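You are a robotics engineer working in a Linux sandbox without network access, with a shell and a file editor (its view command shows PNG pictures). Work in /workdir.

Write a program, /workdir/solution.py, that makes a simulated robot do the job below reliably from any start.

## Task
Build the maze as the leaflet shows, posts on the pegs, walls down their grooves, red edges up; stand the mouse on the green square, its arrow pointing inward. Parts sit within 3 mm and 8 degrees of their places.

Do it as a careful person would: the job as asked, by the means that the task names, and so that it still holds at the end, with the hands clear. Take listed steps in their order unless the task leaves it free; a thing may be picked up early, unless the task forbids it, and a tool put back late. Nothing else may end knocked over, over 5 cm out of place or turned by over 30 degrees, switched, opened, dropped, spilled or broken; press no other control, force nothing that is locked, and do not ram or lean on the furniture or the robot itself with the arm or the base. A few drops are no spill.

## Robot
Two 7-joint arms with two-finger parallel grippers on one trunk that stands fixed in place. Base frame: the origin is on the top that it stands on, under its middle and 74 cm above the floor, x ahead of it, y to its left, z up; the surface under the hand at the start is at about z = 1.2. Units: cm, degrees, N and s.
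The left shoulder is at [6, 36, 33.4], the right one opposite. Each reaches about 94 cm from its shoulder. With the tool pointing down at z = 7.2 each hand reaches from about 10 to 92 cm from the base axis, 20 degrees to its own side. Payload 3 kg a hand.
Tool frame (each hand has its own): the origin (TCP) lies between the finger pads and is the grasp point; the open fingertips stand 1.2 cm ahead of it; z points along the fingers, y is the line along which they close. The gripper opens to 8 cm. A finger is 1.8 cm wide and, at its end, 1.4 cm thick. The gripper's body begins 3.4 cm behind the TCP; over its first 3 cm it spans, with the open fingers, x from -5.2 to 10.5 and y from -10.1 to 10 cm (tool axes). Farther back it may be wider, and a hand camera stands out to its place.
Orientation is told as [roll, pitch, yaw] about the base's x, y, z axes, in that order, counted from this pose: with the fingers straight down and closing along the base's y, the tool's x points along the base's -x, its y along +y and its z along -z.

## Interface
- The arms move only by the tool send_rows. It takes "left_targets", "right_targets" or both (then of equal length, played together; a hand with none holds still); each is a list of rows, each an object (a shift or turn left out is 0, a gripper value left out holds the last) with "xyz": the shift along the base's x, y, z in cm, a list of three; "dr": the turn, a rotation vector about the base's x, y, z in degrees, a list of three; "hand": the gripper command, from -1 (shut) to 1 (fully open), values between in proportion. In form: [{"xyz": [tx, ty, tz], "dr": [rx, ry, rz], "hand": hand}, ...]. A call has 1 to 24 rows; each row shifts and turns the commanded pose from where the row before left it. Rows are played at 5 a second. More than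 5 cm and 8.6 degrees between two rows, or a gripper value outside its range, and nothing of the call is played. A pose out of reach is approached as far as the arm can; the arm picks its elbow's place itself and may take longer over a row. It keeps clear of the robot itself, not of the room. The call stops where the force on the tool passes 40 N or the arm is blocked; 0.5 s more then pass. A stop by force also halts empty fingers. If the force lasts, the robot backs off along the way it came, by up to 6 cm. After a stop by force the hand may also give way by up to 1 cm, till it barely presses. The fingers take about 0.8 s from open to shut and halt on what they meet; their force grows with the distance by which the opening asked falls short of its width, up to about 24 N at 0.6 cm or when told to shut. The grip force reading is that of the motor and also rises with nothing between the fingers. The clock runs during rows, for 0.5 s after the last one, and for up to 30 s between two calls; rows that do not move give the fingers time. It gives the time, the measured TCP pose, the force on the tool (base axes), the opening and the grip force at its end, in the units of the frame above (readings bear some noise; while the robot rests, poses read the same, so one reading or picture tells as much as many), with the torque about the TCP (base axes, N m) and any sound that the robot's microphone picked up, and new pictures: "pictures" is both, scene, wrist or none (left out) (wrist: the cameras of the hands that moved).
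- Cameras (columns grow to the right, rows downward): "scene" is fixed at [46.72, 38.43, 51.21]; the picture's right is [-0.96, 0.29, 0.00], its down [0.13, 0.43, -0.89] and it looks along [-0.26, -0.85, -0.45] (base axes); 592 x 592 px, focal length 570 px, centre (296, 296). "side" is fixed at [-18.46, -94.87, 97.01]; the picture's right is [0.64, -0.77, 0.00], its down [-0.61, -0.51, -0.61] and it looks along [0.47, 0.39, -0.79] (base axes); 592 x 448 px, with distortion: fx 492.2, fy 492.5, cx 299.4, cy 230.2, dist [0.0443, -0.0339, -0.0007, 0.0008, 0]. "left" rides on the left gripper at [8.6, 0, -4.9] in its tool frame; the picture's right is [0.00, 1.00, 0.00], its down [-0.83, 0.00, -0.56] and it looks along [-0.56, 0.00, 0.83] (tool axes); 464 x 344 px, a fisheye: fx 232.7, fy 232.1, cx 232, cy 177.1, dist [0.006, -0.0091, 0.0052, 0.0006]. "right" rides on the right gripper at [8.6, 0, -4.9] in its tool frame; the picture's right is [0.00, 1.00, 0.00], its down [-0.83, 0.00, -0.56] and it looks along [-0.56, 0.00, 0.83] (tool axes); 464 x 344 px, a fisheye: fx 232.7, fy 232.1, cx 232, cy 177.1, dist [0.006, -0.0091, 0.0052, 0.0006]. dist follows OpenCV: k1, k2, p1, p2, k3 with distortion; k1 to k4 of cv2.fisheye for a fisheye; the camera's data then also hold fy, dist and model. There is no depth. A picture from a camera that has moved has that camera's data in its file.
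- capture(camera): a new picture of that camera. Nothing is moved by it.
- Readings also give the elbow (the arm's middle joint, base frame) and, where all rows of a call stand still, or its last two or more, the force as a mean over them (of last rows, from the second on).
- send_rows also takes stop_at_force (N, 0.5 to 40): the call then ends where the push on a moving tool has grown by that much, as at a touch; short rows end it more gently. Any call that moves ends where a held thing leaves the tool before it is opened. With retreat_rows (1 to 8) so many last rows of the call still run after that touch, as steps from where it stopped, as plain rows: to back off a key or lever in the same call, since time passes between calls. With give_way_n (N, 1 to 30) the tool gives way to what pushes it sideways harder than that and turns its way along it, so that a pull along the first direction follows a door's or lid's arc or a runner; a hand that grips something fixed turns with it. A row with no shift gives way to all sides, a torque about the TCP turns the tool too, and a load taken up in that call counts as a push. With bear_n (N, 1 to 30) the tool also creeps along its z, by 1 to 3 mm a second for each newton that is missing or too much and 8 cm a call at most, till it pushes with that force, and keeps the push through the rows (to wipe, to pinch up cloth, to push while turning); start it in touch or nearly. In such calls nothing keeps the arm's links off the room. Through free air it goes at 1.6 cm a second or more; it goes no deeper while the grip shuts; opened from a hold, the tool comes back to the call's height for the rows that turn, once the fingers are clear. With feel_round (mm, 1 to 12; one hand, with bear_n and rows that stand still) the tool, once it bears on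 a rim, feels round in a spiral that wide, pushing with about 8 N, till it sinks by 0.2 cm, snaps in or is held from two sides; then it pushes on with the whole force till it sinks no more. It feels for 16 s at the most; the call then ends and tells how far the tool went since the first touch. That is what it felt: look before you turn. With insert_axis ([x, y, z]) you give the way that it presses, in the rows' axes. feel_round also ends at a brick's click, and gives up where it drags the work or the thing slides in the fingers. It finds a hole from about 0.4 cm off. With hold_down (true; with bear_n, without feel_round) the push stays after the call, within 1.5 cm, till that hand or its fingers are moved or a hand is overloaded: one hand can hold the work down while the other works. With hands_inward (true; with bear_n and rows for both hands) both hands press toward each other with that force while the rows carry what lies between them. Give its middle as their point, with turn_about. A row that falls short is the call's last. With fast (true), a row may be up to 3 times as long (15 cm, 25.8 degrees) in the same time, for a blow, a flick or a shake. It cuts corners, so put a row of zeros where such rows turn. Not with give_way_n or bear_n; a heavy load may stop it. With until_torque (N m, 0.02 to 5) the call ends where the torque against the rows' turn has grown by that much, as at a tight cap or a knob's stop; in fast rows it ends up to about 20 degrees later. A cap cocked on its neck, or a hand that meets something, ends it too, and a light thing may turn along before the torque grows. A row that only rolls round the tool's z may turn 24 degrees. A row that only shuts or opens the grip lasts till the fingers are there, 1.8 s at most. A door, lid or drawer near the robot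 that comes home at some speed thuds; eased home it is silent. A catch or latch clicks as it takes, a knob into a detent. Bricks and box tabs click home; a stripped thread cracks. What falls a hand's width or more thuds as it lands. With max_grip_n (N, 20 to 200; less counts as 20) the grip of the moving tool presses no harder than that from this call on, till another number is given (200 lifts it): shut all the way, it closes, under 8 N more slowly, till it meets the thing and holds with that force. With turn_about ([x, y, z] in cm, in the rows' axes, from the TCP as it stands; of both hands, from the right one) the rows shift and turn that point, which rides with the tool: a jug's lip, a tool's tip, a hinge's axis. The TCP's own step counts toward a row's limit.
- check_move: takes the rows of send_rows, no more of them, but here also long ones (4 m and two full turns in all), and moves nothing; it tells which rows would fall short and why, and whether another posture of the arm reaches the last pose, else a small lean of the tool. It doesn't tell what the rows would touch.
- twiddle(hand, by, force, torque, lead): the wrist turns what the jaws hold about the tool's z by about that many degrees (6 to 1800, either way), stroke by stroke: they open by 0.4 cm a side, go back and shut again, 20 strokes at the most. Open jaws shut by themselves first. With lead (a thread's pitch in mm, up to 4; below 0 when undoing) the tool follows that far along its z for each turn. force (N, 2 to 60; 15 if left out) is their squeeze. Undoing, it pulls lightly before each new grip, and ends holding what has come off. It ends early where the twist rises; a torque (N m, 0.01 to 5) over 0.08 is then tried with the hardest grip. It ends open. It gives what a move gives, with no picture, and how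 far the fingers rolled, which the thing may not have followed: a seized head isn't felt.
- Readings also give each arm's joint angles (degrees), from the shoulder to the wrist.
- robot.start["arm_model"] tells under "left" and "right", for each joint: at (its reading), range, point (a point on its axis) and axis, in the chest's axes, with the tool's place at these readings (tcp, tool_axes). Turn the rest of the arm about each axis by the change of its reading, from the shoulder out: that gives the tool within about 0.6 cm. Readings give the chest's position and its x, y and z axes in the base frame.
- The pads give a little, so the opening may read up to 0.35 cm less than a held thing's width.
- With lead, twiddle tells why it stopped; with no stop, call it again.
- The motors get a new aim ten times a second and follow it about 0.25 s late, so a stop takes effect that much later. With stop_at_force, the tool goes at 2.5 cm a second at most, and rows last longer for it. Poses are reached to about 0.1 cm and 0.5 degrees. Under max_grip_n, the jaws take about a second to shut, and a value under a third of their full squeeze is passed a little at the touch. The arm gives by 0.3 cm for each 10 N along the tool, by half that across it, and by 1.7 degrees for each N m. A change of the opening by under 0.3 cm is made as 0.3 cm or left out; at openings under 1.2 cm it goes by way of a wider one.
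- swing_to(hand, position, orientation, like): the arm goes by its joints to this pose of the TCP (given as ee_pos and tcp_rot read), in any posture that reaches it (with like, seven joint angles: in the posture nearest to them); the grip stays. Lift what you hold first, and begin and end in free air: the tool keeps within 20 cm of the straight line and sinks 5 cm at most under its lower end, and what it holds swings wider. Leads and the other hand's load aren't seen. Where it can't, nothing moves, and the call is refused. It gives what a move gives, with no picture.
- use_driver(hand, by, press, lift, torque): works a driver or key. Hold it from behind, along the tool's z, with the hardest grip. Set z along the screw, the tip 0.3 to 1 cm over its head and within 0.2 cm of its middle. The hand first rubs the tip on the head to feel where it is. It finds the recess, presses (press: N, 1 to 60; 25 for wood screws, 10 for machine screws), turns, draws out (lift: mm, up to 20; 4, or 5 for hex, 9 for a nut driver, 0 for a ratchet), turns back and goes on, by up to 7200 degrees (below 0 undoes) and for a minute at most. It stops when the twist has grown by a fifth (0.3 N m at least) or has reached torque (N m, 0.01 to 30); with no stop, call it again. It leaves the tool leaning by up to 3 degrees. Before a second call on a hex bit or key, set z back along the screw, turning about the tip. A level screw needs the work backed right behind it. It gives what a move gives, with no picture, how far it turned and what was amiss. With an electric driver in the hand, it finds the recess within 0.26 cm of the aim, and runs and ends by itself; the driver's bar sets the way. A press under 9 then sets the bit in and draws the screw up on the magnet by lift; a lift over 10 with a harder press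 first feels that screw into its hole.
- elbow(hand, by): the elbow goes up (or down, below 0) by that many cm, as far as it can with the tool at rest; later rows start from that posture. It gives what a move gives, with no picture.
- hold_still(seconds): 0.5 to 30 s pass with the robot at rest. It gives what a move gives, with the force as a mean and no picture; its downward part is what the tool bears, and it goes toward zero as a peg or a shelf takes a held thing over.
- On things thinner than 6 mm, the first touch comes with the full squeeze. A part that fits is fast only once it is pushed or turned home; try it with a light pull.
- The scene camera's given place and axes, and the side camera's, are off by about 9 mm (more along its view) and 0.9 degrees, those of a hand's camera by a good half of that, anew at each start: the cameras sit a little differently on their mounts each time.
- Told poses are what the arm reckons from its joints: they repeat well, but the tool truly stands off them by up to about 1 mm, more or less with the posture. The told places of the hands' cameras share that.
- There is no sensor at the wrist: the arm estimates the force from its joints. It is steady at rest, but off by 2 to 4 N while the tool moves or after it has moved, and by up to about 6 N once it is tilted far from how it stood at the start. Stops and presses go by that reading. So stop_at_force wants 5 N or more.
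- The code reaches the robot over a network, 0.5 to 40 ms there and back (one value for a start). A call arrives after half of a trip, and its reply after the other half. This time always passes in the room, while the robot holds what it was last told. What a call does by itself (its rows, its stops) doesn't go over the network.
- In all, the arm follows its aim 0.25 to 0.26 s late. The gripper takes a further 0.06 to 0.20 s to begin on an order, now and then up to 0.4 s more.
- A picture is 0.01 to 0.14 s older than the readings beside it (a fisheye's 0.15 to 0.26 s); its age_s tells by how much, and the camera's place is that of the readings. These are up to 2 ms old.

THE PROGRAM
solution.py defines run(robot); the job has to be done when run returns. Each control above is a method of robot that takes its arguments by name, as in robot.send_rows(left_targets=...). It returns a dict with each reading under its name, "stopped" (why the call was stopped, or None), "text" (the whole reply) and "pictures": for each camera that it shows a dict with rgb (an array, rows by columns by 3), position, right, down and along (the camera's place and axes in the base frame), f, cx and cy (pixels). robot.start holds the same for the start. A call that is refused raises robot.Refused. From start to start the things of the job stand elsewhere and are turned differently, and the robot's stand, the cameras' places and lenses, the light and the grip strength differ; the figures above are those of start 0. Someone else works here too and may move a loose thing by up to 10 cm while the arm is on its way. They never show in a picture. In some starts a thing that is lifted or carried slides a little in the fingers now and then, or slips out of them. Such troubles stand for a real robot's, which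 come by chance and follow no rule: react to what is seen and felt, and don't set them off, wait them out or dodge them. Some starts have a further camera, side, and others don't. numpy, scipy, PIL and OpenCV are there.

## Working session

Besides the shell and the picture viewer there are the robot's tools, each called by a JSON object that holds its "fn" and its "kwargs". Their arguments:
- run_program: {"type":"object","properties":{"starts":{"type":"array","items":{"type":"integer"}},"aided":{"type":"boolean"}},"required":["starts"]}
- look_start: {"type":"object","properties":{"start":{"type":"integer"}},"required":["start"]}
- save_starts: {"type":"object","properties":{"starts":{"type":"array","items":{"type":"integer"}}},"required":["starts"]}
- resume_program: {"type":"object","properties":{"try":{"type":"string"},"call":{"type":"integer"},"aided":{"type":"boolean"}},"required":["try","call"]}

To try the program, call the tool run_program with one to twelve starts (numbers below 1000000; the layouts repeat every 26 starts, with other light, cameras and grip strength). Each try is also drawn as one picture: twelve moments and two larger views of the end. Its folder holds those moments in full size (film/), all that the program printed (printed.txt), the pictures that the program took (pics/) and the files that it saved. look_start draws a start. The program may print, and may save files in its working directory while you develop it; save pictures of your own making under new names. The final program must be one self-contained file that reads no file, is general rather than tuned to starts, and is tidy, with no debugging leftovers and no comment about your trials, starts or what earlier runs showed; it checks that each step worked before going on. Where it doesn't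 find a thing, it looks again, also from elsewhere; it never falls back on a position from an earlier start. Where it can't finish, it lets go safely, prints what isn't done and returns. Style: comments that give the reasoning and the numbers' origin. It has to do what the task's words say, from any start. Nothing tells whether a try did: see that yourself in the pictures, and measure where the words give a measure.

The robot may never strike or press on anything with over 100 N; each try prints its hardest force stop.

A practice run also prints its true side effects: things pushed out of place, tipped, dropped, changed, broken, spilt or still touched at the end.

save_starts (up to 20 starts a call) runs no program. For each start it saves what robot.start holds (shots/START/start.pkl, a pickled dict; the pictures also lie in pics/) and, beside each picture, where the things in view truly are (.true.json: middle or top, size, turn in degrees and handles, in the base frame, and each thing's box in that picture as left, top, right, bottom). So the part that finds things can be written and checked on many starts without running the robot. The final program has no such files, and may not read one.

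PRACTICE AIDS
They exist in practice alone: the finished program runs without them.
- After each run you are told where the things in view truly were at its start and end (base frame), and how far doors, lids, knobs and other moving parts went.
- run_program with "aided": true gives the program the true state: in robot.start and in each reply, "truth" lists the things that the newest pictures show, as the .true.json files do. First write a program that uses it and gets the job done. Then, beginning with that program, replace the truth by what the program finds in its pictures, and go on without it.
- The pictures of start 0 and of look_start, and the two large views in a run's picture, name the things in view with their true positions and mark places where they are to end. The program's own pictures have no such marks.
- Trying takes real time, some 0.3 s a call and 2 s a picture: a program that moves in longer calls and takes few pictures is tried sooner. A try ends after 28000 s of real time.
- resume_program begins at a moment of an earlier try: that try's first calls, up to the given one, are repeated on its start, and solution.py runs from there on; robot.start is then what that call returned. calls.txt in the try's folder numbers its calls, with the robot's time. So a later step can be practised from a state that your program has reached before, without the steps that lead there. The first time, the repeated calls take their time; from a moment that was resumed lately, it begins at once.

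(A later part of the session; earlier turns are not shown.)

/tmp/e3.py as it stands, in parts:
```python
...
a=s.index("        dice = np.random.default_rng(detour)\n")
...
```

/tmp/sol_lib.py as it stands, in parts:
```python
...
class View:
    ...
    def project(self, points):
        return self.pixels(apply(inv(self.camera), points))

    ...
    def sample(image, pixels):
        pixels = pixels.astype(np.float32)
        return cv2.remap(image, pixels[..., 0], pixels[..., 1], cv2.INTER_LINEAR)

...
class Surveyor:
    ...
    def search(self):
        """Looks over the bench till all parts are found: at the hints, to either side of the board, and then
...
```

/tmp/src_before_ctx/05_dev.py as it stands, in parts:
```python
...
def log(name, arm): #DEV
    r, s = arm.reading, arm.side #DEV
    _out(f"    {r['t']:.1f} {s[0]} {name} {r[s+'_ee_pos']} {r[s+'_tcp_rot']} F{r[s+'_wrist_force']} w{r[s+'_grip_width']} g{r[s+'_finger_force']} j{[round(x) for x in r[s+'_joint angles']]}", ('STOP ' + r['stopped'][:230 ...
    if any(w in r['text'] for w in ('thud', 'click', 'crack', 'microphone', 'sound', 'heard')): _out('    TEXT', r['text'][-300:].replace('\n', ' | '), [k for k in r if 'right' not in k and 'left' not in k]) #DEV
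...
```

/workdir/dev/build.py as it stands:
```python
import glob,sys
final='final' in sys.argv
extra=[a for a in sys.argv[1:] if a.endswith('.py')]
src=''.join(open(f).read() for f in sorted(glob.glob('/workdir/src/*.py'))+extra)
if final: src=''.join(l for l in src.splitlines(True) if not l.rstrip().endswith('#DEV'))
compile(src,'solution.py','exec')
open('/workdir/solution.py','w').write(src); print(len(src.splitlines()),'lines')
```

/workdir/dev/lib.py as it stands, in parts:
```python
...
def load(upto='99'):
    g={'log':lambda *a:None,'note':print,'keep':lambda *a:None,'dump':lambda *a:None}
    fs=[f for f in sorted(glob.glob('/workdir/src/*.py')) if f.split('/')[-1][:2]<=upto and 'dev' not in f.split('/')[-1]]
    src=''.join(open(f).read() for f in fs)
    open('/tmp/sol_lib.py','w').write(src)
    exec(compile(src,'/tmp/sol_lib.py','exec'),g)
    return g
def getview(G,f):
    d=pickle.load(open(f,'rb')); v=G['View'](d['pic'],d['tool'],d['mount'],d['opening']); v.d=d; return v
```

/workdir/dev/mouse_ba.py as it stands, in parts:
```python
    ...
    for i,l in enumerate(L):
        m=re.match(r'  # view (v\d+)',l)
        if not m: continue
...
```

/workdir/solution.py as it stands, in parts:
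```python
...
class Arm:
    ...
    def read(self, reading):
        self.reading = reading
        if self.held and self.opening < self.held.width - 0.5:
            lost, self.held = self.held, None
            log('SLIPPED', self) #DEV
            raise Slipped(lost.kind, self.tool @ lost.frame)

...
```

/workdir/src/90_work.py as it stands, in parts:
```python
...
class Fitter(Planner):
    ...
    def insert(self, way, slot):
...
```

```bash
cd /workdir && cat src/80_plan.py
```

```text
# ---------------------------------------------------------------------------
# Grips
# ---------------------------------------------------------------------------

HOVER = 6.5  # over a grip's pose: a held part's foot then passes 1.7 cm over the rim
SLACK = 0.7  # how much wider than a part the fingers open to let it go
STAND_OFF = 15.0  # how far from the part a hand begins and ends a handover


def tip_depth(tilt, roll=0):
    """How far the lowest corner of a pad lies under the TCP."""
    return 1.2 * np.cos(np.radians(tilt)) + 0.9 * abs(np.sin(np.radians(tilt))) + abs(roll) / 20


@functools.cache
def on_its_tips(tilt, roll):
    """The pose of a tool that stands on the lowest corners of its shut fingers."""
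    tool = turn('x', roll) @ turn('y', tilt) @ DOWN
    corners = apply(tool, list(itertools.product((-0.9, 0.9), (-1.4, 1.4), (1.2,))))
    return pose(place=-corners[corners[:, 2] < corners[:, 2].min() + 0.01].mean(0)) @ tool


class Grip:
    """How a hand holds a part. The TCP is at base in the part's frame, whose y is the line on
    which the fingers close; the hand is tilted about that line (above 0 the camera goes up).
    Where nothing else reaches, it may come rolled and skewed; the closing pads then turn
    the part to suit them. up is upward in the part's frame."""

    def __init__(self, kind, base, tilt=0, roll=0, skew=0, cost=0, up=Z):
        self.kind, self.base, self.upright = kind, base, base[2, 2] > 0.99
        # A hand is tilted far to reach in beside an arm's base, so it comes and goes on a slant.
        self.out = up + 0.6 * (tilt > 30) * (base @ turn('z', skew))[:3, 0]
        self.skewed = skew != 0
        self.holding = base @ turn('y', tilt) @ DOWN
        coming = base @ turn('z', skew) @ turn('x', roll) @ turn('y', tilt) @ DOWN
        low, high = self.between(self.holding, (0,), 0)
        self.width = high - low
        # The fingers pass the part with 0.5 cm to spare, all the way down.
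        low, high = self.between(coming, np.arange(0, HEIGHT, 0.6), 0.25)
        self.coming, self.opening = coming @ shift(y=(low + high) / 2), high - low + 1.0
        self.cost = cost + abs(tilt) / 30 + abs(roll) / 15 + abs(skew) / 20
        self.name = (base[:3, 3].round(1).tolist(), base[:3, 1].round().tolist(), round(tilt), round(roll), round(skew)) #DEV

    def between(self, tool, heights, margin):
        """From where to where along the closing line the part lies in the fingers' way; backward if nowhere."""
        x, y, z = np.vstack([apply(inv(pose(place=height * self.out) @ tool), CLOUD[self.kind]) for height in heights]).T
        met = y[(np.abs(x) < 0.9 + margin) & (z < 1.2 + margin)]
        return met.min(initial=8), met.max(initial=-8)


def upright_grip(kind, offset, tilt, roll=0, skew=0):
    """The pads cover the upper half of a post or wall; a little less where the box on the hand's back comes low."""
    return Grip(kind, shift(offset, 0, 2.8 + max(tilt - 40, 0) / 100), tilt, roll, skew, abs(offset) / 3)


def mouse_grips(tilt, roll=0, skew=0):
    """By its block from before and behind, by its wheels, or from nose to tail. At the block the
    fingertips stay 0.35 cm over the chips, so as to open clear of them."""
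    return [Grip('mouse', flat(x, 0, side + flip, clear + tip_depth(tilt, roll)), tilt, roll, skew, cost) for flip in (0, 180)
            for x, clear, side, cost in ((BLOCK_AT, 1.05, 90, 0), (BLOCK_AT, 0.5, 0, 0.3), (0, 0.17, 90, 1.5))]


def by_cost(grips):
    return sorted((grip for grip in grips if grip.width > 0.5 and grip.opening <= 8), key=lambda grip: grip.cost)


@functools.cache
def fine_grips(kind):
    """Those that are exact enough to build with."""
    tilts = (0, 12, -10, 24)
    if kind == 'mouse':
        return by_cost(grip for tilt in tilts for grip in mouse_grips(tilt))
    if kind == 'post':
        return by_cost(upright_grip(kind, 0, tilt) for tilt in tilts)
    # A wall right before an arm's base can be put in only from the side, held by its very end.
    sideways = [(3, 36), (3.6, 48), (3.9, 60)]
    return by_cost(upright_grip(kind, *each) for each in list(itertools.product((0, 1.8, -1.8, 3), tilts)) + sideways)


@functools.cache
def rough_grips(kind):
    """All those that will do to move an upright part to a handier place."""
    dice, tilts = np.random.default_rng(0), (0, 12, -10, 24, -22, 36, 48, 60)
    if kind == 'mouse':
        return by_cost(grip for each in itertools.product(tilts, (0, 12, -12), (0, 18, -18)) for grip in mouse_grips(*each))
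    # Tilted far, the pads reach 1.5 cm past the TCP, which may then stay short of the part.
    offsets, short, most = ((0, 1.8, -1.8, 3, -3, 3.9, -3.9), 4.4, 48) if kind == 'wall' else ((0,), 1.1, 35)
    square = list(itertools.product(offsets, tilts))
    slanted = [(*each, dice.choice((0, dice.uniform(-26, 26))), dice.uniform(-most, most)) for each in square * 28]
    # With so little of it between them, pads that come much askew squeeze the part out.
    shallow = itertools.product((short,), (48, 60), (0,), range(-18, 19, 3))
    return by_cost(upright_grip(kind, *each) for each in itertools.chain(square, slanted, shallow))


def fallen_grips(kind, frame):
    """Grips for a part that lies anyhow: across each of its axes that is about level, as deep as may be."""
    up, grips, points = frame[2, :3], [], CLOUD[kind]
    if kind == 'mouse':
        # By its wheels, either way; its tapered nose gives a hold only from above or below.
        wheels = points[np.abs(points[:, 0] - BLOCK_AT) < BLOCK_HALF]
        lines, shares = [(Y, AXLE, wheels, 2), (Z, AXLE, wheels, 2)] + [(X, NONE, points, 3)] * int(abs(up[2]) > 0.85), (0,)
    else:
        lines, shares = [(axis, HEIGHT / 2 * Z, points, 2) for axis in (X, Y, Z)[kind == 'wall':]], (0, 0.55, -0.55, 0.8, -0.8)
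    for (axis, middle, body, cost), sign in itertools.product(lines, (1, -1)):
        if abs(axis @ up) > 0.75:
            continue
        along = np.cross(sign * axis, up) / norm(np.cross(axis, up))
        level = pose(np.array([along, sign * axis, np.cross(along, sign * axis)]).T, middle)
        x, _, z = apply(inv(level), body).T
        slope = np.degrees(np.arcsin(sign * axis @ up))
        rolls = (0, 14, -14) if abs(slope) < 8 else (0, -slope / 2, -slope)
        for share, tilt, roll, depth in itertools.product(shares, (0, 20, -16, 36), rolls, (2, 1.4, 0.83, 0.6)):
            offset = share * x.max()
            height = z[np.abs(x - offset) < 0.6].max() - depth + tip_depth(tilt)
            grips.append(Grip(kind, level @ shift(offset, 0, height), tilt, roll, 0, cost + 2.5 * max(1.4 - depth, 0) + abs(share), up))
    return by_cost(grips)


@functools.lru_cache(500)
def taking_grips(given):
    """The upright grips by which the other hand can take over a part that one holds by the given grip, as (cost, grip)."""
    found, kind, tilts = [], given.kind, (0, 15, 30, -12, -24)
    # 0.3 cm higher than for building, which leaves the other fingers room on a post.
    grips = ([grip for tilt in tilts for grip in mouse_grips(tilt)] if kind == 'mouse' else
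             [Grip(kind, turn('z', angle) @ shift(offset, 0, 3.1), tilt, cost=abs(offset) / 3) for tilt in tilts
              for offset in ((1.8, -1.8, 3, -3, 0) if kind == 'wall' else (0,)) for angle in ALIKE[kind]])
    for grip in grips:
        moments = ([((given.holding, given.width), (shift(z=back) @ grip.holding, grip.opening + 1)) for back in (0, 1.5, 4, 8)]
                   + [((given.holding @ shift(z=-back), given.width + SLACK), (grip.holding, grip.width)) for back in (0, 1.5, 4, 8)])
        gap = np.inf
        for moment in moments:
            gap = min(gap, hands_apart(*moment)) if gap > 0.2 else 0
        if gap > 0.2:
            found.append((grip.cost / 2 + 3 * max(0.9 - gap, 0), grip))
    return sorted(found, key=lambda each: each[0])


# ---------------------------------------------------------------------------
# Choosing a part, an arm and a grip
# ---------------------------------------------------------------------------

class Way:
    """A straight way down for a hand that stands at tool in a part's frame, upright or along out in that
    frame. Of the part's like poses it takes the one that suits the arm best; it may have to end short of it."""

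    def __init__(self, space, frame, tool, opening, turns=(0,), shorts=(0,), out=None):
        self.arm, self.cost, self.frame, self.postures, self.short = space.arm, np.inf, frame, [], 0
        for short, angle in itertools.product(shorts, turns):
            if short < self.cost:
                turned = frame @ turn('z', angle)
                up = Z if out is None else turned[:3, :3] @ out
                # On a slant, the hand may meet things that are clear of it at either end.
                heights = (short, HOVER / 2, HOVER) if norm(up[:2]) < 0.1 else np.linspace(short, HOVER, 7)
                cost, postures = space.descent([pose(place=height * up) @ turned @ tool for height in heights], self.arm.hand(opening))
                if cost + short < self.cost:
                    self.cost, self.frame, self.postures, self.short = cost + short, turned, postures, short
        self.end = shift(z=self.short) @ self.frame @ tool


class Move:
    """What is done next with a part. The hand goes down the way fetch. With a grip it takes the part,
    to a slot if there is a way bring; without one it makes a stroke, from beside the part or on its top."""

    def __init__(self, cost=np.inf, part=None, fetch=None, grip=None, bring=None, stroke=None, beside=False):
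        self.cost, self.part, self.fetch, self.grip, self.bring = cost, part, fetch, grip, bring
        self.stroke, self.beside = stroke, beside


class Planner(Surveyor):

    def way_to_part(self, space, part, grip):
        turns = ALIKE[part.kind] if part.upright else (0,)
        if grip.skewed:
            swung = apply(grip.coming @ inv(grip.holding), outline(part.kind, np.eye(4)))
            turns = [angle for angle in turns if self.room.off_feet(apply(part.frame @ turn('z', angle), swung)) > 0.3]
        return Way(space, part.frame, grip.coming, grip.opening, turns, out=grip.out)

    def way_to_slot(self, space, slot, tool, width):
        # A wall that is well in its grooves may be let go early; it slides down by itself.
        return Way(space, self.room.board @ seat(slot), tool, width + SLACK, ALIKE[slot[0]], (0, 0.8, 1.4, 2.0) if slot[0] == 'wall' else (0,))

    def direct(self, slot, parts, without=(), known=None):
        """The cheapest move of one of these parts straight into a slot. The ways to the slot are kept in known."""
        best, known = Move(), {} if known is None else known
        parts = [part for part in parts if part.upright and part.kind == slot[0]]
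        for arm in sorted(self.arms, key=self.handicap):
            space = self.space(arm, without)
            for grip in fine_grips(slot[0]):
                cost = self.handicap(arm) + grip.cost
                if cost >= best.cost or not parts:
                    break
                if (arm, grip) not in known:
                    known[arm, grip] = self.way_to_slot(space, slot, grip.holding, grip.width)
                bring = known[arm, grip]
                for part in parts:
                    if cost + bring.cost < best.cost:
                        fetch = self.way_to_part(space, part, grip)
                        if cost + bring.cost + fetch.cost < best.cost:
                            best = Move(cost + bring.cost + fetch.cost, part, fetch, grip, bring)
        return best

    def pick(self, parts, without=(), ceiling=np.inf):
        """The cheapest way to take up one of these parts at all; the search ends at a ceiling of the cost."""
        best = Move(ceiling)
        for part in parts:
            grips = rough_grips(part.kind) if part.upright else fallen_grips(part.kind, part.frame)
            for arm in self.arms:
                space = self.space(arm, without)
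                for grip in grips:
                    cost = self.handicap(arm) + grip.cost
                    if cost >= best.cost:
                        break
                    fetch = self.way_to_part(space, part, grip)
                    cost += fetch.cost
                    if cost < best.cost and not grip.upright:
                        # What the other hand cannot take over will have to be laid down and taken again.
                        cost += min((each for each, _ in taking_grips(grip)), default=6)
                    if cost < best.cost:
                        best = Move(cost, part, fetch, grip)
        return best

    def touch(self, part, points, stroke=NONE, beside=False):
        """The cheapest way to bring the tips of the shut fingers to one of these points, on a part's
        top or beside it, and to make a stroke from there. The earlier points are preferred."""
        best = Move()
        spaces = [(self.space(arm, [] if beside else [part]), self.space(arm, [part])) for arm in self.arms]
        yaws = np.degrees(np.arctan2(stroke[1], stroke[0])) + np.arange(0, 360, 90 if beside else 30)
        for roll, tilt, (rank, point), (first, later), yaw in itertools.product((0, 15, -15), (0, 20, 40, 50, 60), enumerate(points), spaces, yaws):
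            # On a part's top, the edge of a tilted finger slips more readily than its flat end.
            cost, ways, worst = self.handicap(first.arm) + (tilt / (28 if beside else 22)) ** 2 + abs(roll) / 7 + rank / 4, [], 0
            for place in np.linspace(point, point + stroke, 1 + int(np.ceil(norm(stroke) / 1.5))):
                if cost + worst < best.cost:
                    ways.append(Way(later if ways else first, flat(*place[:2], yaw, place[2]), on_its_tips(tilt, roll), 0))
                    worst = max(worst, ways[-1].cost)
            if cost + worst < best.cost:
                best = Move(cost + worst, part, ways[0], stroke=stroke, beside=beside)
        return best

    def slides(self, part):
        """The shifts that a part is free to make on its floor, as (cost, shift); the roomier their end the better."""
        room, options, on_board = self.room, [], self.room.on_board(part.middle)
        around = Boxes(room.things([part])[int(on_board):] + room.blockers())
        bodies = Boxes(room.fixtures())
        points = apply(part.frame, CLOUD[part.kind][::5])

        def gap(slide):
            return min(around.distance(points + slide).min(), room.off_feet(points + slide) - 0.3)

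        least = min(gap(NONE), 0.2) - 0.1
        for heading in np.arange(0, 360, 11.25):
            ahead = apply(turn('z', yaw_of(part.frame) + heading), X)
            # A standing wall is so narrow that it topples if it is dragged more than about 25 degrees off its line.
            across = abs(part.frame[:3, 1] @ ahead) * (part.upright and part.kind == 'wall')
            for length in itertools.takewhile(lambda length: gap(length * ahead) > least, np.arange(0.5, 12.5, 0.5)):
                end = part.middle + length * ahead
                if length in (1.5, 3, 5, 8, 12) and (room.on_board(end) if on_board else room.on_table(end)):
                    roominess = min(gap(length * ahead), 4) + min(bodies.distance(end), 15) / 3
                    options.append((length / 10 + (10 if across > 0.42 else 3 * across) - roominess, length * ahead))
        return sorted(options, key=lambda option: option[0])

    def strokes(self, part, beside):
        """The pushes from beside a part, or else the drags by its top, the most promising first; as (move, the part's pose after it)."""
        points, floor = apply(part.frame, CLOUD[part.kind]), self.room.floor(part.middle)
        # Dragged, it follows best if pressed in its middle; of a wall only an end may be within reach.
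        spots = apply(part.frame, [(x, 0, TALL[part.kind] / 2) for x in {'post': (0,), 'wall': (0, 2, -2, 3.6, -3.6), 'mouse': (BLOCK_AT,)}[part.kind]])
        tops = [np.r_[spot[:2], points[norm(points[:, :2] - spot[:2]) < 0.9, 2].max()] for spot in spots]
        for cost, slide in self.slides(part)[:40]:
            # For a push the tips come down 2.1 cm behind the part, 0.7 cm clear of it.
            ahead = slide / norm(slide)
            behind = part.middle + (((points - part.middle) @ ahead).min() - 2.1) * ahead
            starts = [np.r_[(behind + aside * np.cross(Z, ahead))[:2], floor + height]
                      for height in ((0.3, 1.7) if points[:, 2].max() > floor + 3 else (0.3,)) for aside in (0, 0.5, -0.5)]
            move = self.touch(part, starts, slide + 0.7 * ahead, beside) if beside else self.touch(part, tops, slide)
            if move.part:
                move.cost += cost + 2 * (not beside)  # a push is surer
                yield move, laid_flat(part.kind, pose(place=slide) @ part.frame, floor)

    def shoving(self, part):
        """A stroke that gets a part out of a tight place: to where it can be taken, or else to where it has more room."""
        best = Move()
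        for move, frame in itertools.chain(*(itertools.islice(self.strokes(part, beside), 6) for beside in (True, False))):
            if move.cost < best.cost:
                there = Loose(part.kind, frame)
                onward = self.pick([there], [part], min(best.cost - move.cost, 6 if there.upright else 16))
                move.cost += onward.cost if onward.part else 20
                best = min(best, move, key=lambda each: each.cost)
        return best

    def moves(self, slot):
        """Moves toward filling a slot, in the order of preference; some may be impossible."""
        room = self.room
        parts = [part for part in room.loose if part.kind == slot[0]]
        others = [part for part in room.loose if part.kind != slot[0]]
        # What has fallen on the board is easiest to get at before more walls stand,
        # and a wall in the open side would fence in what is right before it.
        front = slot[0] == 'wall' and slot[1][1] == slot[2][1] == 0
        strays = [part for part in room.loose if room.on_board(part.middle) or front and apart(part.frame, room.board @ seat(slot)) < 8]
        yield self.direct(slot, [part for part in strays if room.on_board(part.middle)], strays)
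        yield self.pick(strays)
        yield from map(self.shoving, strays)
        yield self.direct(slot, parts)
        yield from (self.shoving(part) for part in parts if part.escapes > 3)
        yield self.pick(parts)
        # Parts of other kinds may stand in the way.
        hemmed = self.pick(parts, others).part
        for other in sorted(others, key=lambda other: apart(other.frame, hemmed.frame))[:3] if hemmed else ():
            yield self.pick([other])
        yield from map(self.shoving, parts)

    def order(self, step):
        """A step's slots, those nearest to an arm's base first: the hand has least room there."""
        return sorted(step, key=lambda slot: min(apart(self.room.board @ seat(slot), pose(place=arm.shoulder)) for arm in self.arms))

    # -- where a held part can go --

    def spots(self):
        """Free places on the table beside and before the board, the roomiest first."""
        things = Boxes(self.room.things() + self.room.blockers())
        spots = [self.room.board @ shift(x, y) for x in range(-20, 9, 4) for y in range(-44, 45, 4)]
        spots = [(min(things.distance(spot[:3, 3] + Z), self.room.off_feet(spot[:3, 3])), spot)
                 for spot in spots if self.room.on_table(spot[:3, 3])]
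        return [spot for room, spot in sorted(spots, key=lambda each: -each[0]) if room > 5.5]

    def staging(self, arm, rest, slot):
        """The way down to a free spot for the held part, resting at rest; or None. A part
        for the slot should be able to go into it from there."""
        held, space, known, options = arm.held, self.space(arm), {}, []
        for spot in self.spots():
            for yaw in range(0, 360, 45):
                way = Way(space, spot @ turn('z', yaw) @ rest, inv(held.frame), held.width + SLACK)
                if way.cost < np.inf:
                    part = Loose(held.kind, way.frame)
                    onward = self.direct(slot, [part], known=known).cost if part.upright and held.kind == slot[0] else 0
                    options.append((way.cost + min(onward, 100), way))
            if sum(cost < 100 for cost, _ in options) > 20 or len(options) > 200:
                break
        return min(options, key=lambda option: option[0])[1] if options else None

    def meeting(self, giver):
        """Where the other hand can take over the giver's part: its grip, and the postures
        of the giver and of the taker at STAND_OFF; or None."""
        taker, holding, best = self.other(giver), inv(giver.held.frame), (np.inf, None)
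        give_space, take_space = self.space(giver), self.space(taker)
        dice = np.random.default_rng(len(self.room.mishaps))
        for grip_cost, grip in taking_grips(giver.held.grip)[:6]:
            # Both hands point down as well as they can, each from its own side.
            ahead, across = grip.holding[:3, 2] + holding[:3, 2], grip.holding[:3, 2] - holding[:3, 2]
            level = Rotation.align_vectors([np.sign(giver.shoulder[1]) * Y, -Z], [across, ahead + 0.01], [np.inf, 1])[0]
            for _ in range(60):
                middle, askew = dice.uniform((26, -32, 15), (46, 32, 27)), dice.normal(0, (15, 15, 35))
                frame = twist(np.r_[middle, askew]) @ pose(level.as_matrix()) @ shift(z=-HEIGHT / 2)
                # A part that fell from here would be harder to get off the board than off the table.
                cost = grip_cost + middle[2] / 10 + self.room.on_board(middle) + max(2 * (frame @ holding)[2, 2] + 1, 0)
                give_cost, gives = give_space.descent([frame @ holding @ shift(z=-back) for back in (STAND_OFF, STAND_OFF / 2, 0)], giver.shape(), ALOFT)
                if cost + give_cost < best[0]:
                    line = [frame @ shift(z=back) @ grip.holding for back in (0, STAND_OFF / 2, STAND_OFF)]
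                    take_cost, takes = take_space.descent(line, taker.hand(grip.opening), ALOFT)
                    if cost + give_cost + take_cost < best[0]:
                        takes = takes[Space(self.room, taker, gives[0]).link_gaps(takes) > STAND_OFF / 3]
                        if len(takes):
                            best = cost + give_cost + take_cost, (grip, gives[:1], takes)
        note('meeting cost', best[0]) #DEV
        return best[1]
```

```bash
cd /workdir && cat src/90_work.py
```

```text
# ---------------------------------------------------------------------------
# Taking parts up and putting them in
# ---------------------------------------------------------------------------

ENTRY = {'post': PEG[1], 'wall': HEIGHT, 'mouse': 0.0}  # how high a part's foot is where it meets its peg or grooves
PROBES = [(0, 0), (0, 0), (0, 0.1), (0, -0.1), (0.1, 0), (-0.1, 0)]  # a tongue has about this much play in its groove


class Fitter(Planner):

    def __init__(self, robot):
        super().__init__(robot)
        self.heading = None  # (arm, the tool's pose that it is on its way to)

    def head_for(self, way):
        self.heading = way.arm, way.end
        self.go(way.arm, way.postures)

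    def lower(self, arm, tool, height, force):
        """Straight down till the tool is this high over a pose, or is stopped by this force."""
        return arm.move(shift(z=tool[2, 3] + height - arm.tool[2, 3]) @ arm.tool, 0.15, stop_at_force=force)

    def let_go(self, arm, frame):
        """Releases the held part, which is then at frame."""
        held, arm.held = arm.held, None
        part = Loose(held.kind, frame)
        self.room.loose.append(part)
        arm.jaws(arm.opening + SLACK)
        arm.rise(arm.tool[2, 3] + HOVER - 1)
        return part

    # -- taking up --

    def find_again(self, arm, part):
        """A close look at a part and what is round it; someone may have moved it."""
        view = arm.look()
        self.observe(arm, view)
        if part in self.room.loose:
            blockers = self.room.blockers(arm) + self.room.things([part])[1:]
            frame, share = (fit_standing(view, part.kind, part.frame, self.room.blockers(arm)) if part.standing else
                            fit_fallen([view], part.kind, part.frame, blockers, 0.1))
            note('again', untwist(inv(part.frame) @ frame).round(2), round(share, 2)) #DEV
            if share > (0.5 if part.standing else 0.3):
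                part.frame, part.seen_from = frame, norm(frame[:3, 3] - view.camera[:3, 3])
                return
            self.lose(part)
        raise Failed(f'a {part.kind} is no longer where it was')

    def fetch(self, move):
        arm, part, grip = move.fetch.arm, move.part, move.grip
        part.escapes += 1
        self.calibrate(arm)
        arm.jaws(grip.opening)
        self.head_for(move.fetch)
        self.find_again(arm, part)
        frame = nearest_alike(part.kind, part.frame, move.fetch.frame)
        tool, halfway, hover = (frame @ pose(place=height * grip.out) @ grip.coming for height in (0, HOVER / 2, HOVER))
        if apart(frame, move.fetch.frame) > 1.5 or angle_between(frame, move.fetch.frame) > 12:
            raise Failed(f'the {part.kind} has been moved')
        if self.space(arm).descent([tool, halfway], arm.hand(grip.opening), 0.05, 0.3)[0] == np.inf or not arm.can_reach(tool):
            raise Failed(f'the {part.kind} cannot be taken as planned')
        try:
            # The fingertips may just touch the floor beside a flat part.
            if not arm.move(halfway) or not arm.move(tool, 0.5, stop_at_force=8) and arm.tool[2, 3] > tool[2, 3] + 0.25:
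                raise Failed(f'the fingers met something on their way down to a {part.kind}')
            arm.jaws(0)
            # Pads that come askew mostly turn a post to suit them, but they may also catch it by its corners.
            caught = part.kind == 'post' and grip.skewed and grip.width + 0.2 < arm.opening < grip.opening - 0.8
            if abs(arm.opening - grip.width) > 0.4 and not caught:
                arm.jaws(grip.opening)
                raise Failed(f'the fingers did not close on the {part.kind}')
            self.room.loose.remove(part)
            arm.held = Held(grip, grip.width, grip.coming) if caught else Held(grip, arm.opening, grip.holding)
        finally:
            arm.move(hover, 1.5)
        arm.rise(FLOOR + HEIGHT + 1.5 + tool[2, 3] - apply(frame, CLOUD[part.kind])[:, 2].min())

    def sight_held(self, arm, view):
        """Reads from a picture how a part sits in an arm's fingers by now; tells whether it shows."""
        held = arm.held
        frame, share, slid = fit_held(view, held, arm.tool)
        if share > 0.35:
            held.frame = frame
            if slid:
                held.expected, held.slid = frame, True
        return share > 0.35

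    # -- putting in --

    def aim(self, arm, place, height, short):
        """Brings the held part to this height over a place on the board; returns the tool's pose that seats it.

        Part and board are measured in one picture, so the errors of arm and camera cancel."""
        for _ in range(3):
            view = arm.look()
            if not self.sight_held(arm, view):
                raise Failed(f'the {arm.held.kind} does not show in the fingers as it should')
            board = self.sight_board(arm, view, near=place)
            tool = (self.room.board if board is None else board) @ place @ inv(arm.held.frame)
            steady = apart(tool, arm.tool) < 0.4 and angle_between(tool, arm.tool) < 2.5
            line = [shift(z=each) @ tool for each in (short, HOVER / 2)]
            if not steady and self.space(arm).descent(line, arm.hand(arm.held.width + SLACK), 0, 0.3)[0] == np.inf:
                self.heading = None
                raise Failed(f'the {arm.held.kind} has slid too far in the fingers')
            arm.move(shift(z=height + 1.2 * (not steady)) @ tool)
            if steady:
                return tool
        raise Failed(f'the {arm.held.kind} does not keep still')

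    def went_in(self, arm, seated, height):
        """Whether a picture shows the held part level and less than this high over its seat."""
        self.sight_held(arm, arm.look())
        off = untwist(inv(seated) @ arm.tool @ arm.held.frame)
        note('engaged?', off.round(2)) #DEV
        return off[2] < height and norm(off[3:]) < 2.5

    def engage(self, arm, tool, short):
        """Lowers the held post on its peg or wall into its grooves, till it is about short of the tool's
        pose that seats it; tells whether it went in. That pose is returned too, as the part may slide."""
        held, entry = arm.held, ENTRY[arm.held.kind]
        seated = tool @ held.frame
        # Feeling round presses with 8 N, which would swivel a wall that is held off its middle.
        if not self.lower(arm, tool, entry - 0.5, 6) and abs(held.grip.base[0, 3]) < 0.5:
            note('blocked', (arm.tool[:3, 3] - tool[:3, 3]).round(3)) #DEV
            arm.play_rows([{}], bear_n=8, feel_round=3, insert_axis=[0, 0, -1])
            note('FEEL', (arm.tool[:3, 3] - tool[:3, 3]).round(3)) #DEV
        if not self.went_in(arm, seated, entry - 0.3):
            return False, tool
        tool = seated @ inv(held.frame)
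        if arm.tool[2, 3] > tool[2, 3] + short + 0.4:
            self.lower(arm, tool, short + 0.3, 12)
        # A wall that has caught on a post with one end swivels with hardly any force.
        if held.kind == 'wall' and (short or held.slid):
            return self.went_in(arm, seated, short + 0.8), seated @ inv(held.frame)
        return arm.tool[2, 3] < tool[2, 3] + 0.8, tool

    def insert(self, way, slot):
        arm, place, kind = way.arm, inv(self.room.board) @ way.frame, slot[0]
        self.head_for(way)
        for attempt, probe in enumerate(PROBES):
            tool = self.aim(arm, place, ENTRY[kind] + 0.5, way.short)
            doubtful = kind == 'wall' and arm.held.slid
            arm.settle(shift(z=ENTRY[kind] + 0.3) @ tool @ arm.held.frame @ shift(*probe) @ inv(arm.held.frame))
            done, tool = (True, tool) if kind == 'mouse' else self.engage(arm, tool, way.short)
            if done:
                if not way.short:
                    self.lower(arm, tool, -0.2, 7)
                note('seated', (arm.tool[:3, 3] - tool[:3, 3]).round(3)) #DEV
                felt = arm.tool[2, 3] < tool[2, 3] + 0.15
                return self.confirm(arm, self.let_go(arm, self.room.board @ place), slot, felt)
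            arm.rise(tool[2, 3] + ENTRY[kind] + 2)
            if doubtful:
                # One picture tells the place of a wall that has slid only to about 0.4 cm; it is better taken anew.
                self.heading = self.heading if attempt else None
                break
        raise Failed(f'the {kind} does not go in')

    def confirm(self, arm, part, slot, felt):
        """Measures how a released part sits in its slot. It counts as built with 0.05 cm (the free-standing
        mouse with 0.1 cm) and 3 degrees to spare on the task's limits; otherwise it stays a loose part.

        Pegs and grooves leave a part free only to sit high, and a wall also to slant. A picture
        from above tells that poorly, so if the hand has felt the part at its seat, this is tried first."""
        view = arm.look()
        place = nearest_alike(part.kind, seat(slot), inv(self.room.board) @ part.frame)
        board = self.sight_board(arm, view, near=place)
        there = (self.room.board if board is None else board) @ place
        free = [(0, (0.4, 0.4, 0.02, 0.1, 0.1, 5))]
        seated = [(0, (0.08, 0.05, 0.02, 0.3, 0.3, 1.5))]
        high = [(height, (0.08, 0.05, 0.4, 1, 3, 1.5)) for height in np.linspace(0, HEIGHT, 7)]
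        for guesses in [free] if part.kind == 'mouse' else [seated, high] if felt else [high]:
            frame, share = max((fit([view], TOP_EDGES[part.kind], there @ shift(z=height), spread, (6, 4, 3, 2, 2))
                                for height, spread in guesses), key=lambda result: result[1])
            off = untwist(inv(there) @ frame)
            note('result', slot, off.round(2), round(share, 2), felt) #DEV
            if share > 0.45 and norm(off[:3]) < (0.2 if part.kind == 'mouse' else 0.25) and norm(off[3:]) < 5:
                self.room.loose.remove(part)
                self.room.built.append(slot)
                return
        if share > 0.45:
            part.frame = self.room.board @ place @ twist(off)
        else:
            self.lose(part)

    def reach_down(self, arm, tool):
        """Brings the fingers to 0.8 cm over a pose."""
        if not arm.move(shift(z=0.8) @ tool, 1.0, stop_at_force=8):
            raise Failed('the fingers met something on their way down')

    def press_home(self, part, slot):
        """Presses on a part where it is highest, which also tells its height; the mouse is only looked at again."""
        part.presses += 1
        reach = 2.5 * (part.kind == 'wall' and abs(part.frame[2, 0]) > 0.02) * np.sign(part.frame[2, 0])
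        top = apply(part.frame, (reach, 0, TALL[part.kind]))
        top[2] = max(top[2], FLOOR + HEIGHT)
        way = self.touch(part, [top]).fetch
        if way and part.kind != 'mouse':
            home = shift(z=FLOOR + HEIGHT - top[2]) @ way.end
            way.arm.jaws(0)
            self.head_for(way)
            self.reach_down(way.arm, way.end)
            self.lower(way.arm, home, -0.3, 15)
            felt = way.arm.tool[2, 3] < home[2, 3] + 0.2
            way.arm.rise(way.end[2, 3] + HOVER - 2)
            return self.confirm(way.arm, part, slot, felt)
        # Seen from its side, a wall does show its height.
        facing = yaw_of(part.frame) + np.array([90, -90, 60, -60, 120, -120])
        options = [(cost + self.handicap(arm), arm, postures) for arm in self.arms
                   for cost, _, postures in self.outlooks(arm, part.middle, 24, facing, (34,))]
        for _, arm, postures in sorted(options, key=lambda option: option[0])[:1]:
            self.calibrate(arm)
            self.go(arm, postures)
            self.confirm(arm, part, slot, False)

    # -- putting right --

    def shove(self, move):
        """Pushes a part along, or drags it under the fingertips; then it has to be found anew."""
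        arm, part, planned = move.fetch.arm, move.part, move.part.frame
        self.calibrate(arm)
        arm.jaws(0)
        self.head_for(move.fetch)
        self.observe(arm, arm.look())
        if part not in self.room.loose or apart(part.frame, planned) > 0.7:
            raise Failed(f'the {part.kind} has been moved')
        tool = part.frame @ inv(planned) @ move.fetch.end
        self.reach_down(arm, tool)
        self.room.mishaps.append(self.heading)  # if it does not follow, another stroke is tried
        self.lose(part)
        self.lower(arm, tool, 0 if move.beside else -0.6, 6)
        if move.beside:
            arm.move(pose(place=move.stroke) @ tool, 0.4, stop_at_force=10)
            arm.move(pose(place=-0.7 * move.stroke / norm(move.stroke)) @ arm.tool)
        else:
            # The force reading may be 4 N off.
            arm.play_rows([{}] * 5 + arm.rows_to(pose(place=move.stroke) @ arm.tool, 0.5), bear_n=8, insert_axis=[0, 0, -1])

    def set_down(self, way):
        arm = way.arm
        self.head_for(way)
        view = arm.look()
        self.sight_held(arm, view)
        self.observe(arm, view)
        if Boxes(self.room.things()).distance(apply(way.frame, CLOUD[arm.held.kind][::5])).min() < 0.5:
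            raise Failed('the spot is no longer free')
        tool = way.frame @ inv(arm.held.frame)
        if arm.move(shift(z=1.5) @ tool, 1.0, stop_at_force=8):
            self.lower(arm, tool, -1.2, 5)
        if arm.blocked:
            raise Failed(f'the {arm.side} arm was blocked on its way down')
        note('set down', (arm.tool[:3, 3] - tool[:3, 3]).round(3)) #DEV
        self.let_go(arm, way.frame)

    def hand_over(self, giver, grip, gives, takes):
        """The other hand takes the giver's part by its top."""
        taker = self.other(giver)
        self.heading = giver, giver.links(gives)[0][0]
        taker.jaws(grip.opening + 1)
        self.go(giver, gives)
        self.travel(taker, takes)
        try:
            for back in (6, 3):
                tool = giver.tool @ giver.held.frame @ shift(z=back) @ grip.holding
                if not taker.can_reach(tool) or not taker.move(tool, 1.5, stop_at_force=8):
                    raise Failed('the hands cannot meet')
                view = taker.look()
                giver.read(taker.reading)
                self.sight_held(giver, view)
            tool = giver.tool @ giver.held.frame @ grip.holding
            if hands_apart((giver.tool, giver.opening), (tool, taker.opening)) < 0 or not taker.move(tool, 0.5, stop_at_force=8):
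                raise Failed('the hands are in each other\'s way')
            taker.jaws(0)
            if abs(taker.opening - grip.width) > 0.4:
                taker.jaws(grip.opening + 1)
                raise Failed(f'the other hand did not close on the {grip.kind}')
            width, giver.held, taker.held = giver.held.width, None, Held(grip, taker.opening, grip.holding)
            giver.jaws(width + SLACK)
        finally:
            leaving = giver if taker.held else taker
            leaving.move(leaving.tool @ shift(z=-STAND_OFF), 1.5)

    def put_away(self, arm, slot):
        """Gets a held part a step nearer to standing upright on a free spot."""
        held = arm.held
        way = self.staging(arm, np.eye(4), slot) if held.frame[2, 2] < -0.4 else None
        if not way and held.offers < 3:
            held.offers += 1
            self.calibrate(self.other(arm))
            meeting = self.meeting(arm)
            if meeting:
                return self.hand_over(arm, *meeting)
        way = way or self.staging(arm, laid_flat(held.kind, inv(held.grip.base) @ held.grip.holding @ held.frame), slot)
        if not way:
            raise Failed(f'there is no free spot for the {held.kind}')
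        self.set_down(way)


# ---------------------------------------------------------------------------
# The job
# ---------------------------------------------------------------------------

class Builder(Fitter):

    def clear_hands(self):
        """Up into free air, wherever a step has left them."""
        for arm in self.arms:
            arm.rise(ALOFT + 0.5)

    def step(self, slot):
        """Does the next thing that filling a slot calls for."""
        room = self.room
        self.heading = None
        self.clear_hands()
        for arm in self.arms:
            if arm.held:
                note('PUT AWAY', arm.side, arm.held.kind) #DEV
                return self.put_away(arm, slot)
        if self.hints:
            return self.search()
        for part in room.loose:
            if part.kind == slot[0] and part.frame[2, 2] > 0.95 and apart(part.frame, room.board @ seat(slot)) < 0.5 and part.presses < 2:
                return self.press_home(part, slot)
        move = next((move for move in self.moves(slot) if move.part), None)
        if move is None:
            # Nothing seems possible: look again, and give what went wrong before another chance.
            note('NO PLAN', [(part.kind, part.middle.round(1)) for part in room.loose]) #DEV
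            room.mishaps.clear()
            for part in [part for part in room.loose if part.kind == slot[0]]:
                self.lose(part)
            self.hints.append(room.board[:3, 3])
            raise Stuck(f'no {slot[0]} is within reach')
        note('PLAN', slot, move.fetch.arm.side, move.part.kind, move.part.middle.round(1), move.grip.name if move.grip else ('PUSH' if move.beside else 'DRAG', move.stroke.round(1), untwist(move.fetch.end @ DOWN).round(1)), round(move.cost, 2), 'direct short %.1f' % move.bring.short if move.bring else 'relay') #DEV
        if move.grip is None:
            return self.shove(move)
        self.fetch(move)
        if move.bring:
            self.insert(move.bring, slot)

    def fill(self, slot):
        dead_ends = 0
        for _ in range(40):
            try:
                self.step(slot)
            except Slipped as loss:
                note('LOSS', loss, untwist(loss.frame).round(1)) #DEV
                self.hints.append(loss.frame[:3, 3])
                if self.heading and norm(self.heading[1][:3, 3] - loss.frame[:3, 3]) < HOVER:
                    self.room.mishaps.append(self.heading)  # so near to its place it may have caught on something
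            except Stuck:
                dead_ends += 1
                if dead_ends > 2:
                    raise
            except Failed as fault:
                note('FAULT', fault) #DEV
                if self.heading:
                    self.room.mishaps.append(self.heading)
            if slot in self.room.built:
                return
        raise Failed(f'the {slot[0]} would not go in')

    def build(self):
        arm = self.locate_board()
        self.calibrate(arm)
        self.locate_leaflet(arm)
        self.search()
        for step in LEAFLET:
            for slot in self.order(step):
                self.fill(slot)

    def retire(self):
        """Leaves the hands empty and clear."""
        for arm in self.arms:
            with contextlib.suppress(Failed, Slipped):
                if arm.held:
                    arm.move(shift(z=-arm.tool[2, 3]) @ arm.tool, 0.5, stop_at_force=6)
                    self.let_go(arm, arm.tool @ arm.held.frame)
                self.clear_hands()
                self.park(arm)


def run(robot):
    builder = Builder(robot)
    try:
        builder.build()
    except Exception as fault:  # whatever it was, the hands have to end empty and clear
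        import traceback; note(traceback.format_exc()) #DEV
        undone = [slot for step in LEAFLET for slot in step if slot not in builder.room.built]
        print(f'Not finished: {fault}. Still to be put in:', ', '.join(f'{kind} at {places}' for kind, *places in undone))
    builder.retire()
```

```bash
cd /workdir && export OMP_NUM_THREADS=1 && python dev/build.py final && grep -nE "#DEV|note\(|[^.a-z_]log\(|keep\(|dump\(|\.name|open\(|pickle|TODO|start [0-9]|trial|layout" solution.py; python - <<'E'
import ast,re
src=open('/workdir/solution.py').read()
t=ast.parse(src)
names=set()
for n in ast.walk(t):
    if isinstance(n,(ast.FunctionDef,ast.ClassDef)): names.add(n.name)
    if isinstance(n,ast.Name) and isinstance(n.ctx,ast.Store): names.add(n.id)
    if isinstance(n,ast.Attribute) and isinstance(n.ctx,ast.Store): names.add(n.attr)
    if isinstance(n,ast.arg): names.add(n.arg)
print([n for n in names if len(re.findall(r'\b'+re.escape(n)+r'\b',src))<2])
# locals that are stored but never loaded
for f in ast.walk(t):
    if isinstance(f,ast.FunctionDef):
        st={n.id for n in ast.walk(f) if isinstance(n,ast.Name) and isinstance(n.ctx,ast.Store)}|{a.arg for a in f.args.args}
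        ld={n.id for n in ast.walk(f) if isinstance(n,ast.Name) and isinstance(n.ctx,ast.Load)}
        u=st-ld-{'_','self'}
        if u: print(f.name,u)
print(max(map(len,src.splitlines())), sum(len(l)>130 for l in src.splitlines()), sum(len(l)>120 for l in src.splitlines()))
E
sed -n 1,25p solution.py; ls; ls runs/040_start1026 | head -20
```

```text
2296 lines
[]
locate_leaflet {'tool'}
153 19 67
"""Builds the leaflet's maze and stands the mouse on its green square.

Everything is found with the hands' cameras, by fitting the kit's edges to their pictures.
The board also serves to calibrate these cameras. For each slot, in the leaflet's order,
the program picks the part, arm and grip that leave most room, takes the part by its top,
measures part and board in one picture just over the slot, lowers it by feel, and
measures the result. A part that no grip takes straight to its slot is first set down
at a handier spot, or pushed there. One that was moved or has fallen is searched for;
if it lies on its side, the other hand takes it over to stand it up again.
"""

import contextlib
import functools
import itertools

import cv2
import numpy as np
from scipy.optimize import least_squares
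from scipy.spatial.transform import Rotation


# ---------------------------------------------------------------------------
# Poses: 4 x 4 matrices; lengths in cm, angles in degrees
# ---------------------------------------------------------------------------

__pycache__
dev
pics
runs
shots
solution.py
src
start0
view
calls.txt
fallen018.pkl
fallen024.pkl
film
film.png
log.txt
pics
printed.txt
solution.py
v001.pkl
v002.pkl
v003.pkl
v004.pkl
v005.pkl
v006.pkl
v007.pkl
v008.pkl
v009.pkl
v010.pkl
v011.pkl
```

```bash
cd /workdir && awk 'length>124 && $0 !~ /#DEV$/ {print FILENAME":"FNR": "length}' src/*.py | tr '\n' ' '; echo; cat dev/show.py | head -30; ls dev; grep -h "leaflet" runs/040*/log.txt | head -3; ls shots | tr '\n' ' '
```

```text
src/20_kit.py:175: 141 src/40_arm.py:47: 127 src/40_arm.py:71: 126 src/40_arm.py:168: 140 src/50_room.py:87: 129 src/50_room.py:96: 137 src/50_room.py:113: 126 src/50_room.py:139: 128 src/50_room.py:151: 125 src/50_room.py:176: 125 src/50_room.py:182: 126 src/50_room.py:215: 127 src/50_room.py:256: 126 src/60_sight.py:75: 126 src/60_sight.py:119: 125 src/60_sight.py:170: 141 src/60_sight.py:220: 128 src/60_sight.py:222: 129 src/60_sight.py:225: 134 src/70_survey.py:117: 142 src/70_survey.py:134: 125 src/70_survey.py:139: 126 src/70_survey.py:161: 136 src/70_survey.py:168: 132 src/70_survey.py:254: 129 src/80_plan.py:61: 126 src/80_plan.py:105: 127 src/80_plan.py:117: 136 src/80_plan.py:130: 128 src/80_plan.py:131: 134 src/80_plan.py:156: 135 src/80_plan.py:182: 143 src/80_plan.py:230: 148 src/80_plan.py:232: 129 src/80_plan.py:264: 137 src/80_plan.py:267: 152 src/80_plan.py:299: 136 src/80_plan.py:314: 133 src/80_plan.py:356: 153 src/90_work.py:62: 127 src/90_work.py:272: 129 src/90_work.py:323: 138 
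import sys,pickle,numpy as np,cv2
from PIL import Image
# show.py out scale cols flip files...
out,sc,cols,flip=sys.argv[1],float(sys.argv[2]),int(sys.argv[3]),int(sys.argv[4])
ims=[]
for f in sys.argv[5:]:
    crop=None
    if '@' in f: f,c=f.split('@'); crop=[int(x) for x in c.split(',')]
    if f.endswith('.pkl'):
        d=pickle.load(open(f,'rb')); im=d['pic']['rgb'] if 'pic' in d else d['rgb']
    else: im=np.array(Image.open(f).convert('RGB'))
    if crop: im=im[crop[1]:crop[3],crop[0]:crop[2]]
    if flip: im=im[::-1,::-1]
    im=cv2.resize(np.ascontiguousarray(im),None,fx=sc,fy=sc,interpolation=cv2.INTER_CUBIC)
    cv2.putText(im,f.split('/')[-1][:-4],(3,14),cv2.FONT_HERSHEY_SIMPLEX,0.5,(0,255,255),1)
    ims.append(im)
h=max(x.shape[0] for x in ims); w=max(x.shape[1] for x in ims)
rows=-(-len(ims)//cols)
M=np.zeros((h*rows,w*cols,3),np.uint8)
for j,x in enumerate(ims): M[(j//cols)*h:(j//cols)*h+x.shape[0],(j%cols)*w:(j%cols)*w+x.shape[1]]=x
Image.fromarray(M).save(out)
base.py
brief.sh
build.py
cam.py
col.py
dry.py
feas.py
geo.py
geo2.py
geo3.py
hard.py
ins.py
kin.py
leaf.py
leaf.txt
lib.py
montage.py
mouse_ba.py
o1.py
o2.py
o3.py
o4.py
res.py
rev.sh
show.py
src_v1
src_v2
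story.sh
sub.py
t1.py
t10.py
t11.py
t12.py
t13.py
t14.py
t15.py
t16.py
t17.py
t18.py
t19.py
t2.py
t20.py
t21.py
t22.py
t23.py
t24.py
t25.py
t26.py
t3.py
t4.py
t5.py
t6.py
t7.py
t8.py
t9.py
truth.py
x1.py
x10.py
x11.py
x12.py
x13.py
x14.py
x2.py
x3.py
x4.py
x5.py
x6.py
x7.py
x8.py
x9.py
  # leaflet [18.04 -4.31 -0.   -0.   -0.    0.68] 0.98
  # leaflet [17.75  0.17  0.    0.    0.    0.05] 1.0
  # leaflet [18.65 -4.05 -0.   -0.    0.    0.33] 1.0
0 1 10 11 12 13 14 15 16 17 18 19 2 20 21 22 23 24 25 3 4 5 6 7 8 9 
```

```bash
cd /workdir && export OMP_NUM_THREADS=1 && cat dev/lib.py | head -30; grep -B6 "# leaflet" runs/040_start1026/log.txt | cut -c1-170; python - <<'E'
import glob,re
d={}
for f in sorted(glob.glob('runs/0[23]*/log.txt')+glob.glob('runs/04*/log.txt')):
    s=int(re.search(r'start(\d+)',f).group(1))
    if '# leaflet' in open(f).read(): d[s%26]=f
print(sorted(d))
E
```

```text
import glob, pickle, numpy as np
from PIL import Image
def load(upto='99'):
    g={'log':lambda *a:None,'note':print,'keep':lambda *a:None,'dump':lambda *a:None}
    fs=[f for f in sorted(glob.glob('/workdir/src/*.py')) if f.split('/')[-1][:2]<=upto and 'dev' not in f.split('/')[-1]]
    src=''.join(open(f).read() for f in fs)
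    open('/tmp/sol_lib.py','w').write(src)
    exec(compile(src,'/tmp/sol_lib.py','exec'),g)
    return g
def getview(G,f):
    d=pickle.load(open(f,'rb')); v=G['View'](d['pic'],d['tool'],d['mount'],d['opening']); v.d=d; return v
  0.     0.   ] [-0.1 -0.3  0.2  0.1 -0.1 -0.1]
    21.8 r swing(0) [35.13, -24.0, 27.72] [0.0, 0.3, -19.9] F[-0.1, -0.3, -1.2] w2.04 g0.1 j[-2, -43, 25, 163, 20, 59, 26] 
  # view v004 cpu 1
  # sight board 0.97 [-0.021  0.063 -0.     0.047  0.029 -0.014]
  # adjust [ 36.429 -28.655   0.      0.      0.     -0.051] [ 0.21   0.595 -0.314  0.034  0.157 -0.285  0.     0.     0.     0.
  0.     0.   ] [-0.3  0.6  0.  -0.1  0.4 -0.2]
  # leaflet [18.37  1.66 -0.    0.    0.   -0.33] 1.0
[0, 1, 2, 3, 4, 5, 6, 7, 8, 9, 10, 11, 12, 13, 14, 15, 16, 17, 18, 19, 20, 21, 22, 23, 24, 25]
```

```bash
cd /workdir && export OMP_NUM_THREADS=1 && cat > dev/leafs.py <<'E'
import glob,re,sys,os
sys.path.insert(0,'dev')
from lib import *
import cv2
G=load('30')
d={}
for f in sorted(glob.glob('runs/0[23]*/log.txt')+glob.glob('runs/04*/log.txt')):
    s=int(re.search(r'start(\d+)',f).group(1))
    t=open(f).read()
    if '# leaflet' in t:
        pre=t[:t.index('# leaflet')]
        v=re.findall(r'# view (v\d+)',pre)[-1]
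        p=os.path.dirname(f)+'/'+v+'.pkl'
        if os.path.exists(p):
            b=[float(x) for x in re.findall(r'# adjust \[([^\]]*)\]',pre)[-1].split()]
            l=[float(x) for x in re.search(r'# leaflet \[([^\]]*)\]',t).group(1).split()]
            d[s%26]=(p,b,l)
ims=[]
for k in sorted(d):
    p,b,l=d[k]; v=getview(G,p)
    fr=G['twist'](np.array(b))@G['twist'](np.array(l))@G['turn']('y',30)
    ys,zs=np.linspace(21.5,-21.5,320),np.linspace(30,0,224)
    pts=np.array([[(0,y,z) for y in ys] for z in zs])
    im=v.sample(v.rgb,v.project(G['apply'](fr,pts))).copy()
    cv2.putText(im,str(k),(3,14),cv2.FONT_HERSHEY_SIMPLEX,0.5,(255,0,255),1); ims.append(im)
print(len(ims))
while len(ims)%5: ims.append(ims[0]*0)
Image.fromarray(np.vstack([np.hstack(ims[i:i+5]) for i in range(0,len(ims),5)])).save('view/leafs.png')
E
python dev/leafs.py
```

```text
26
```

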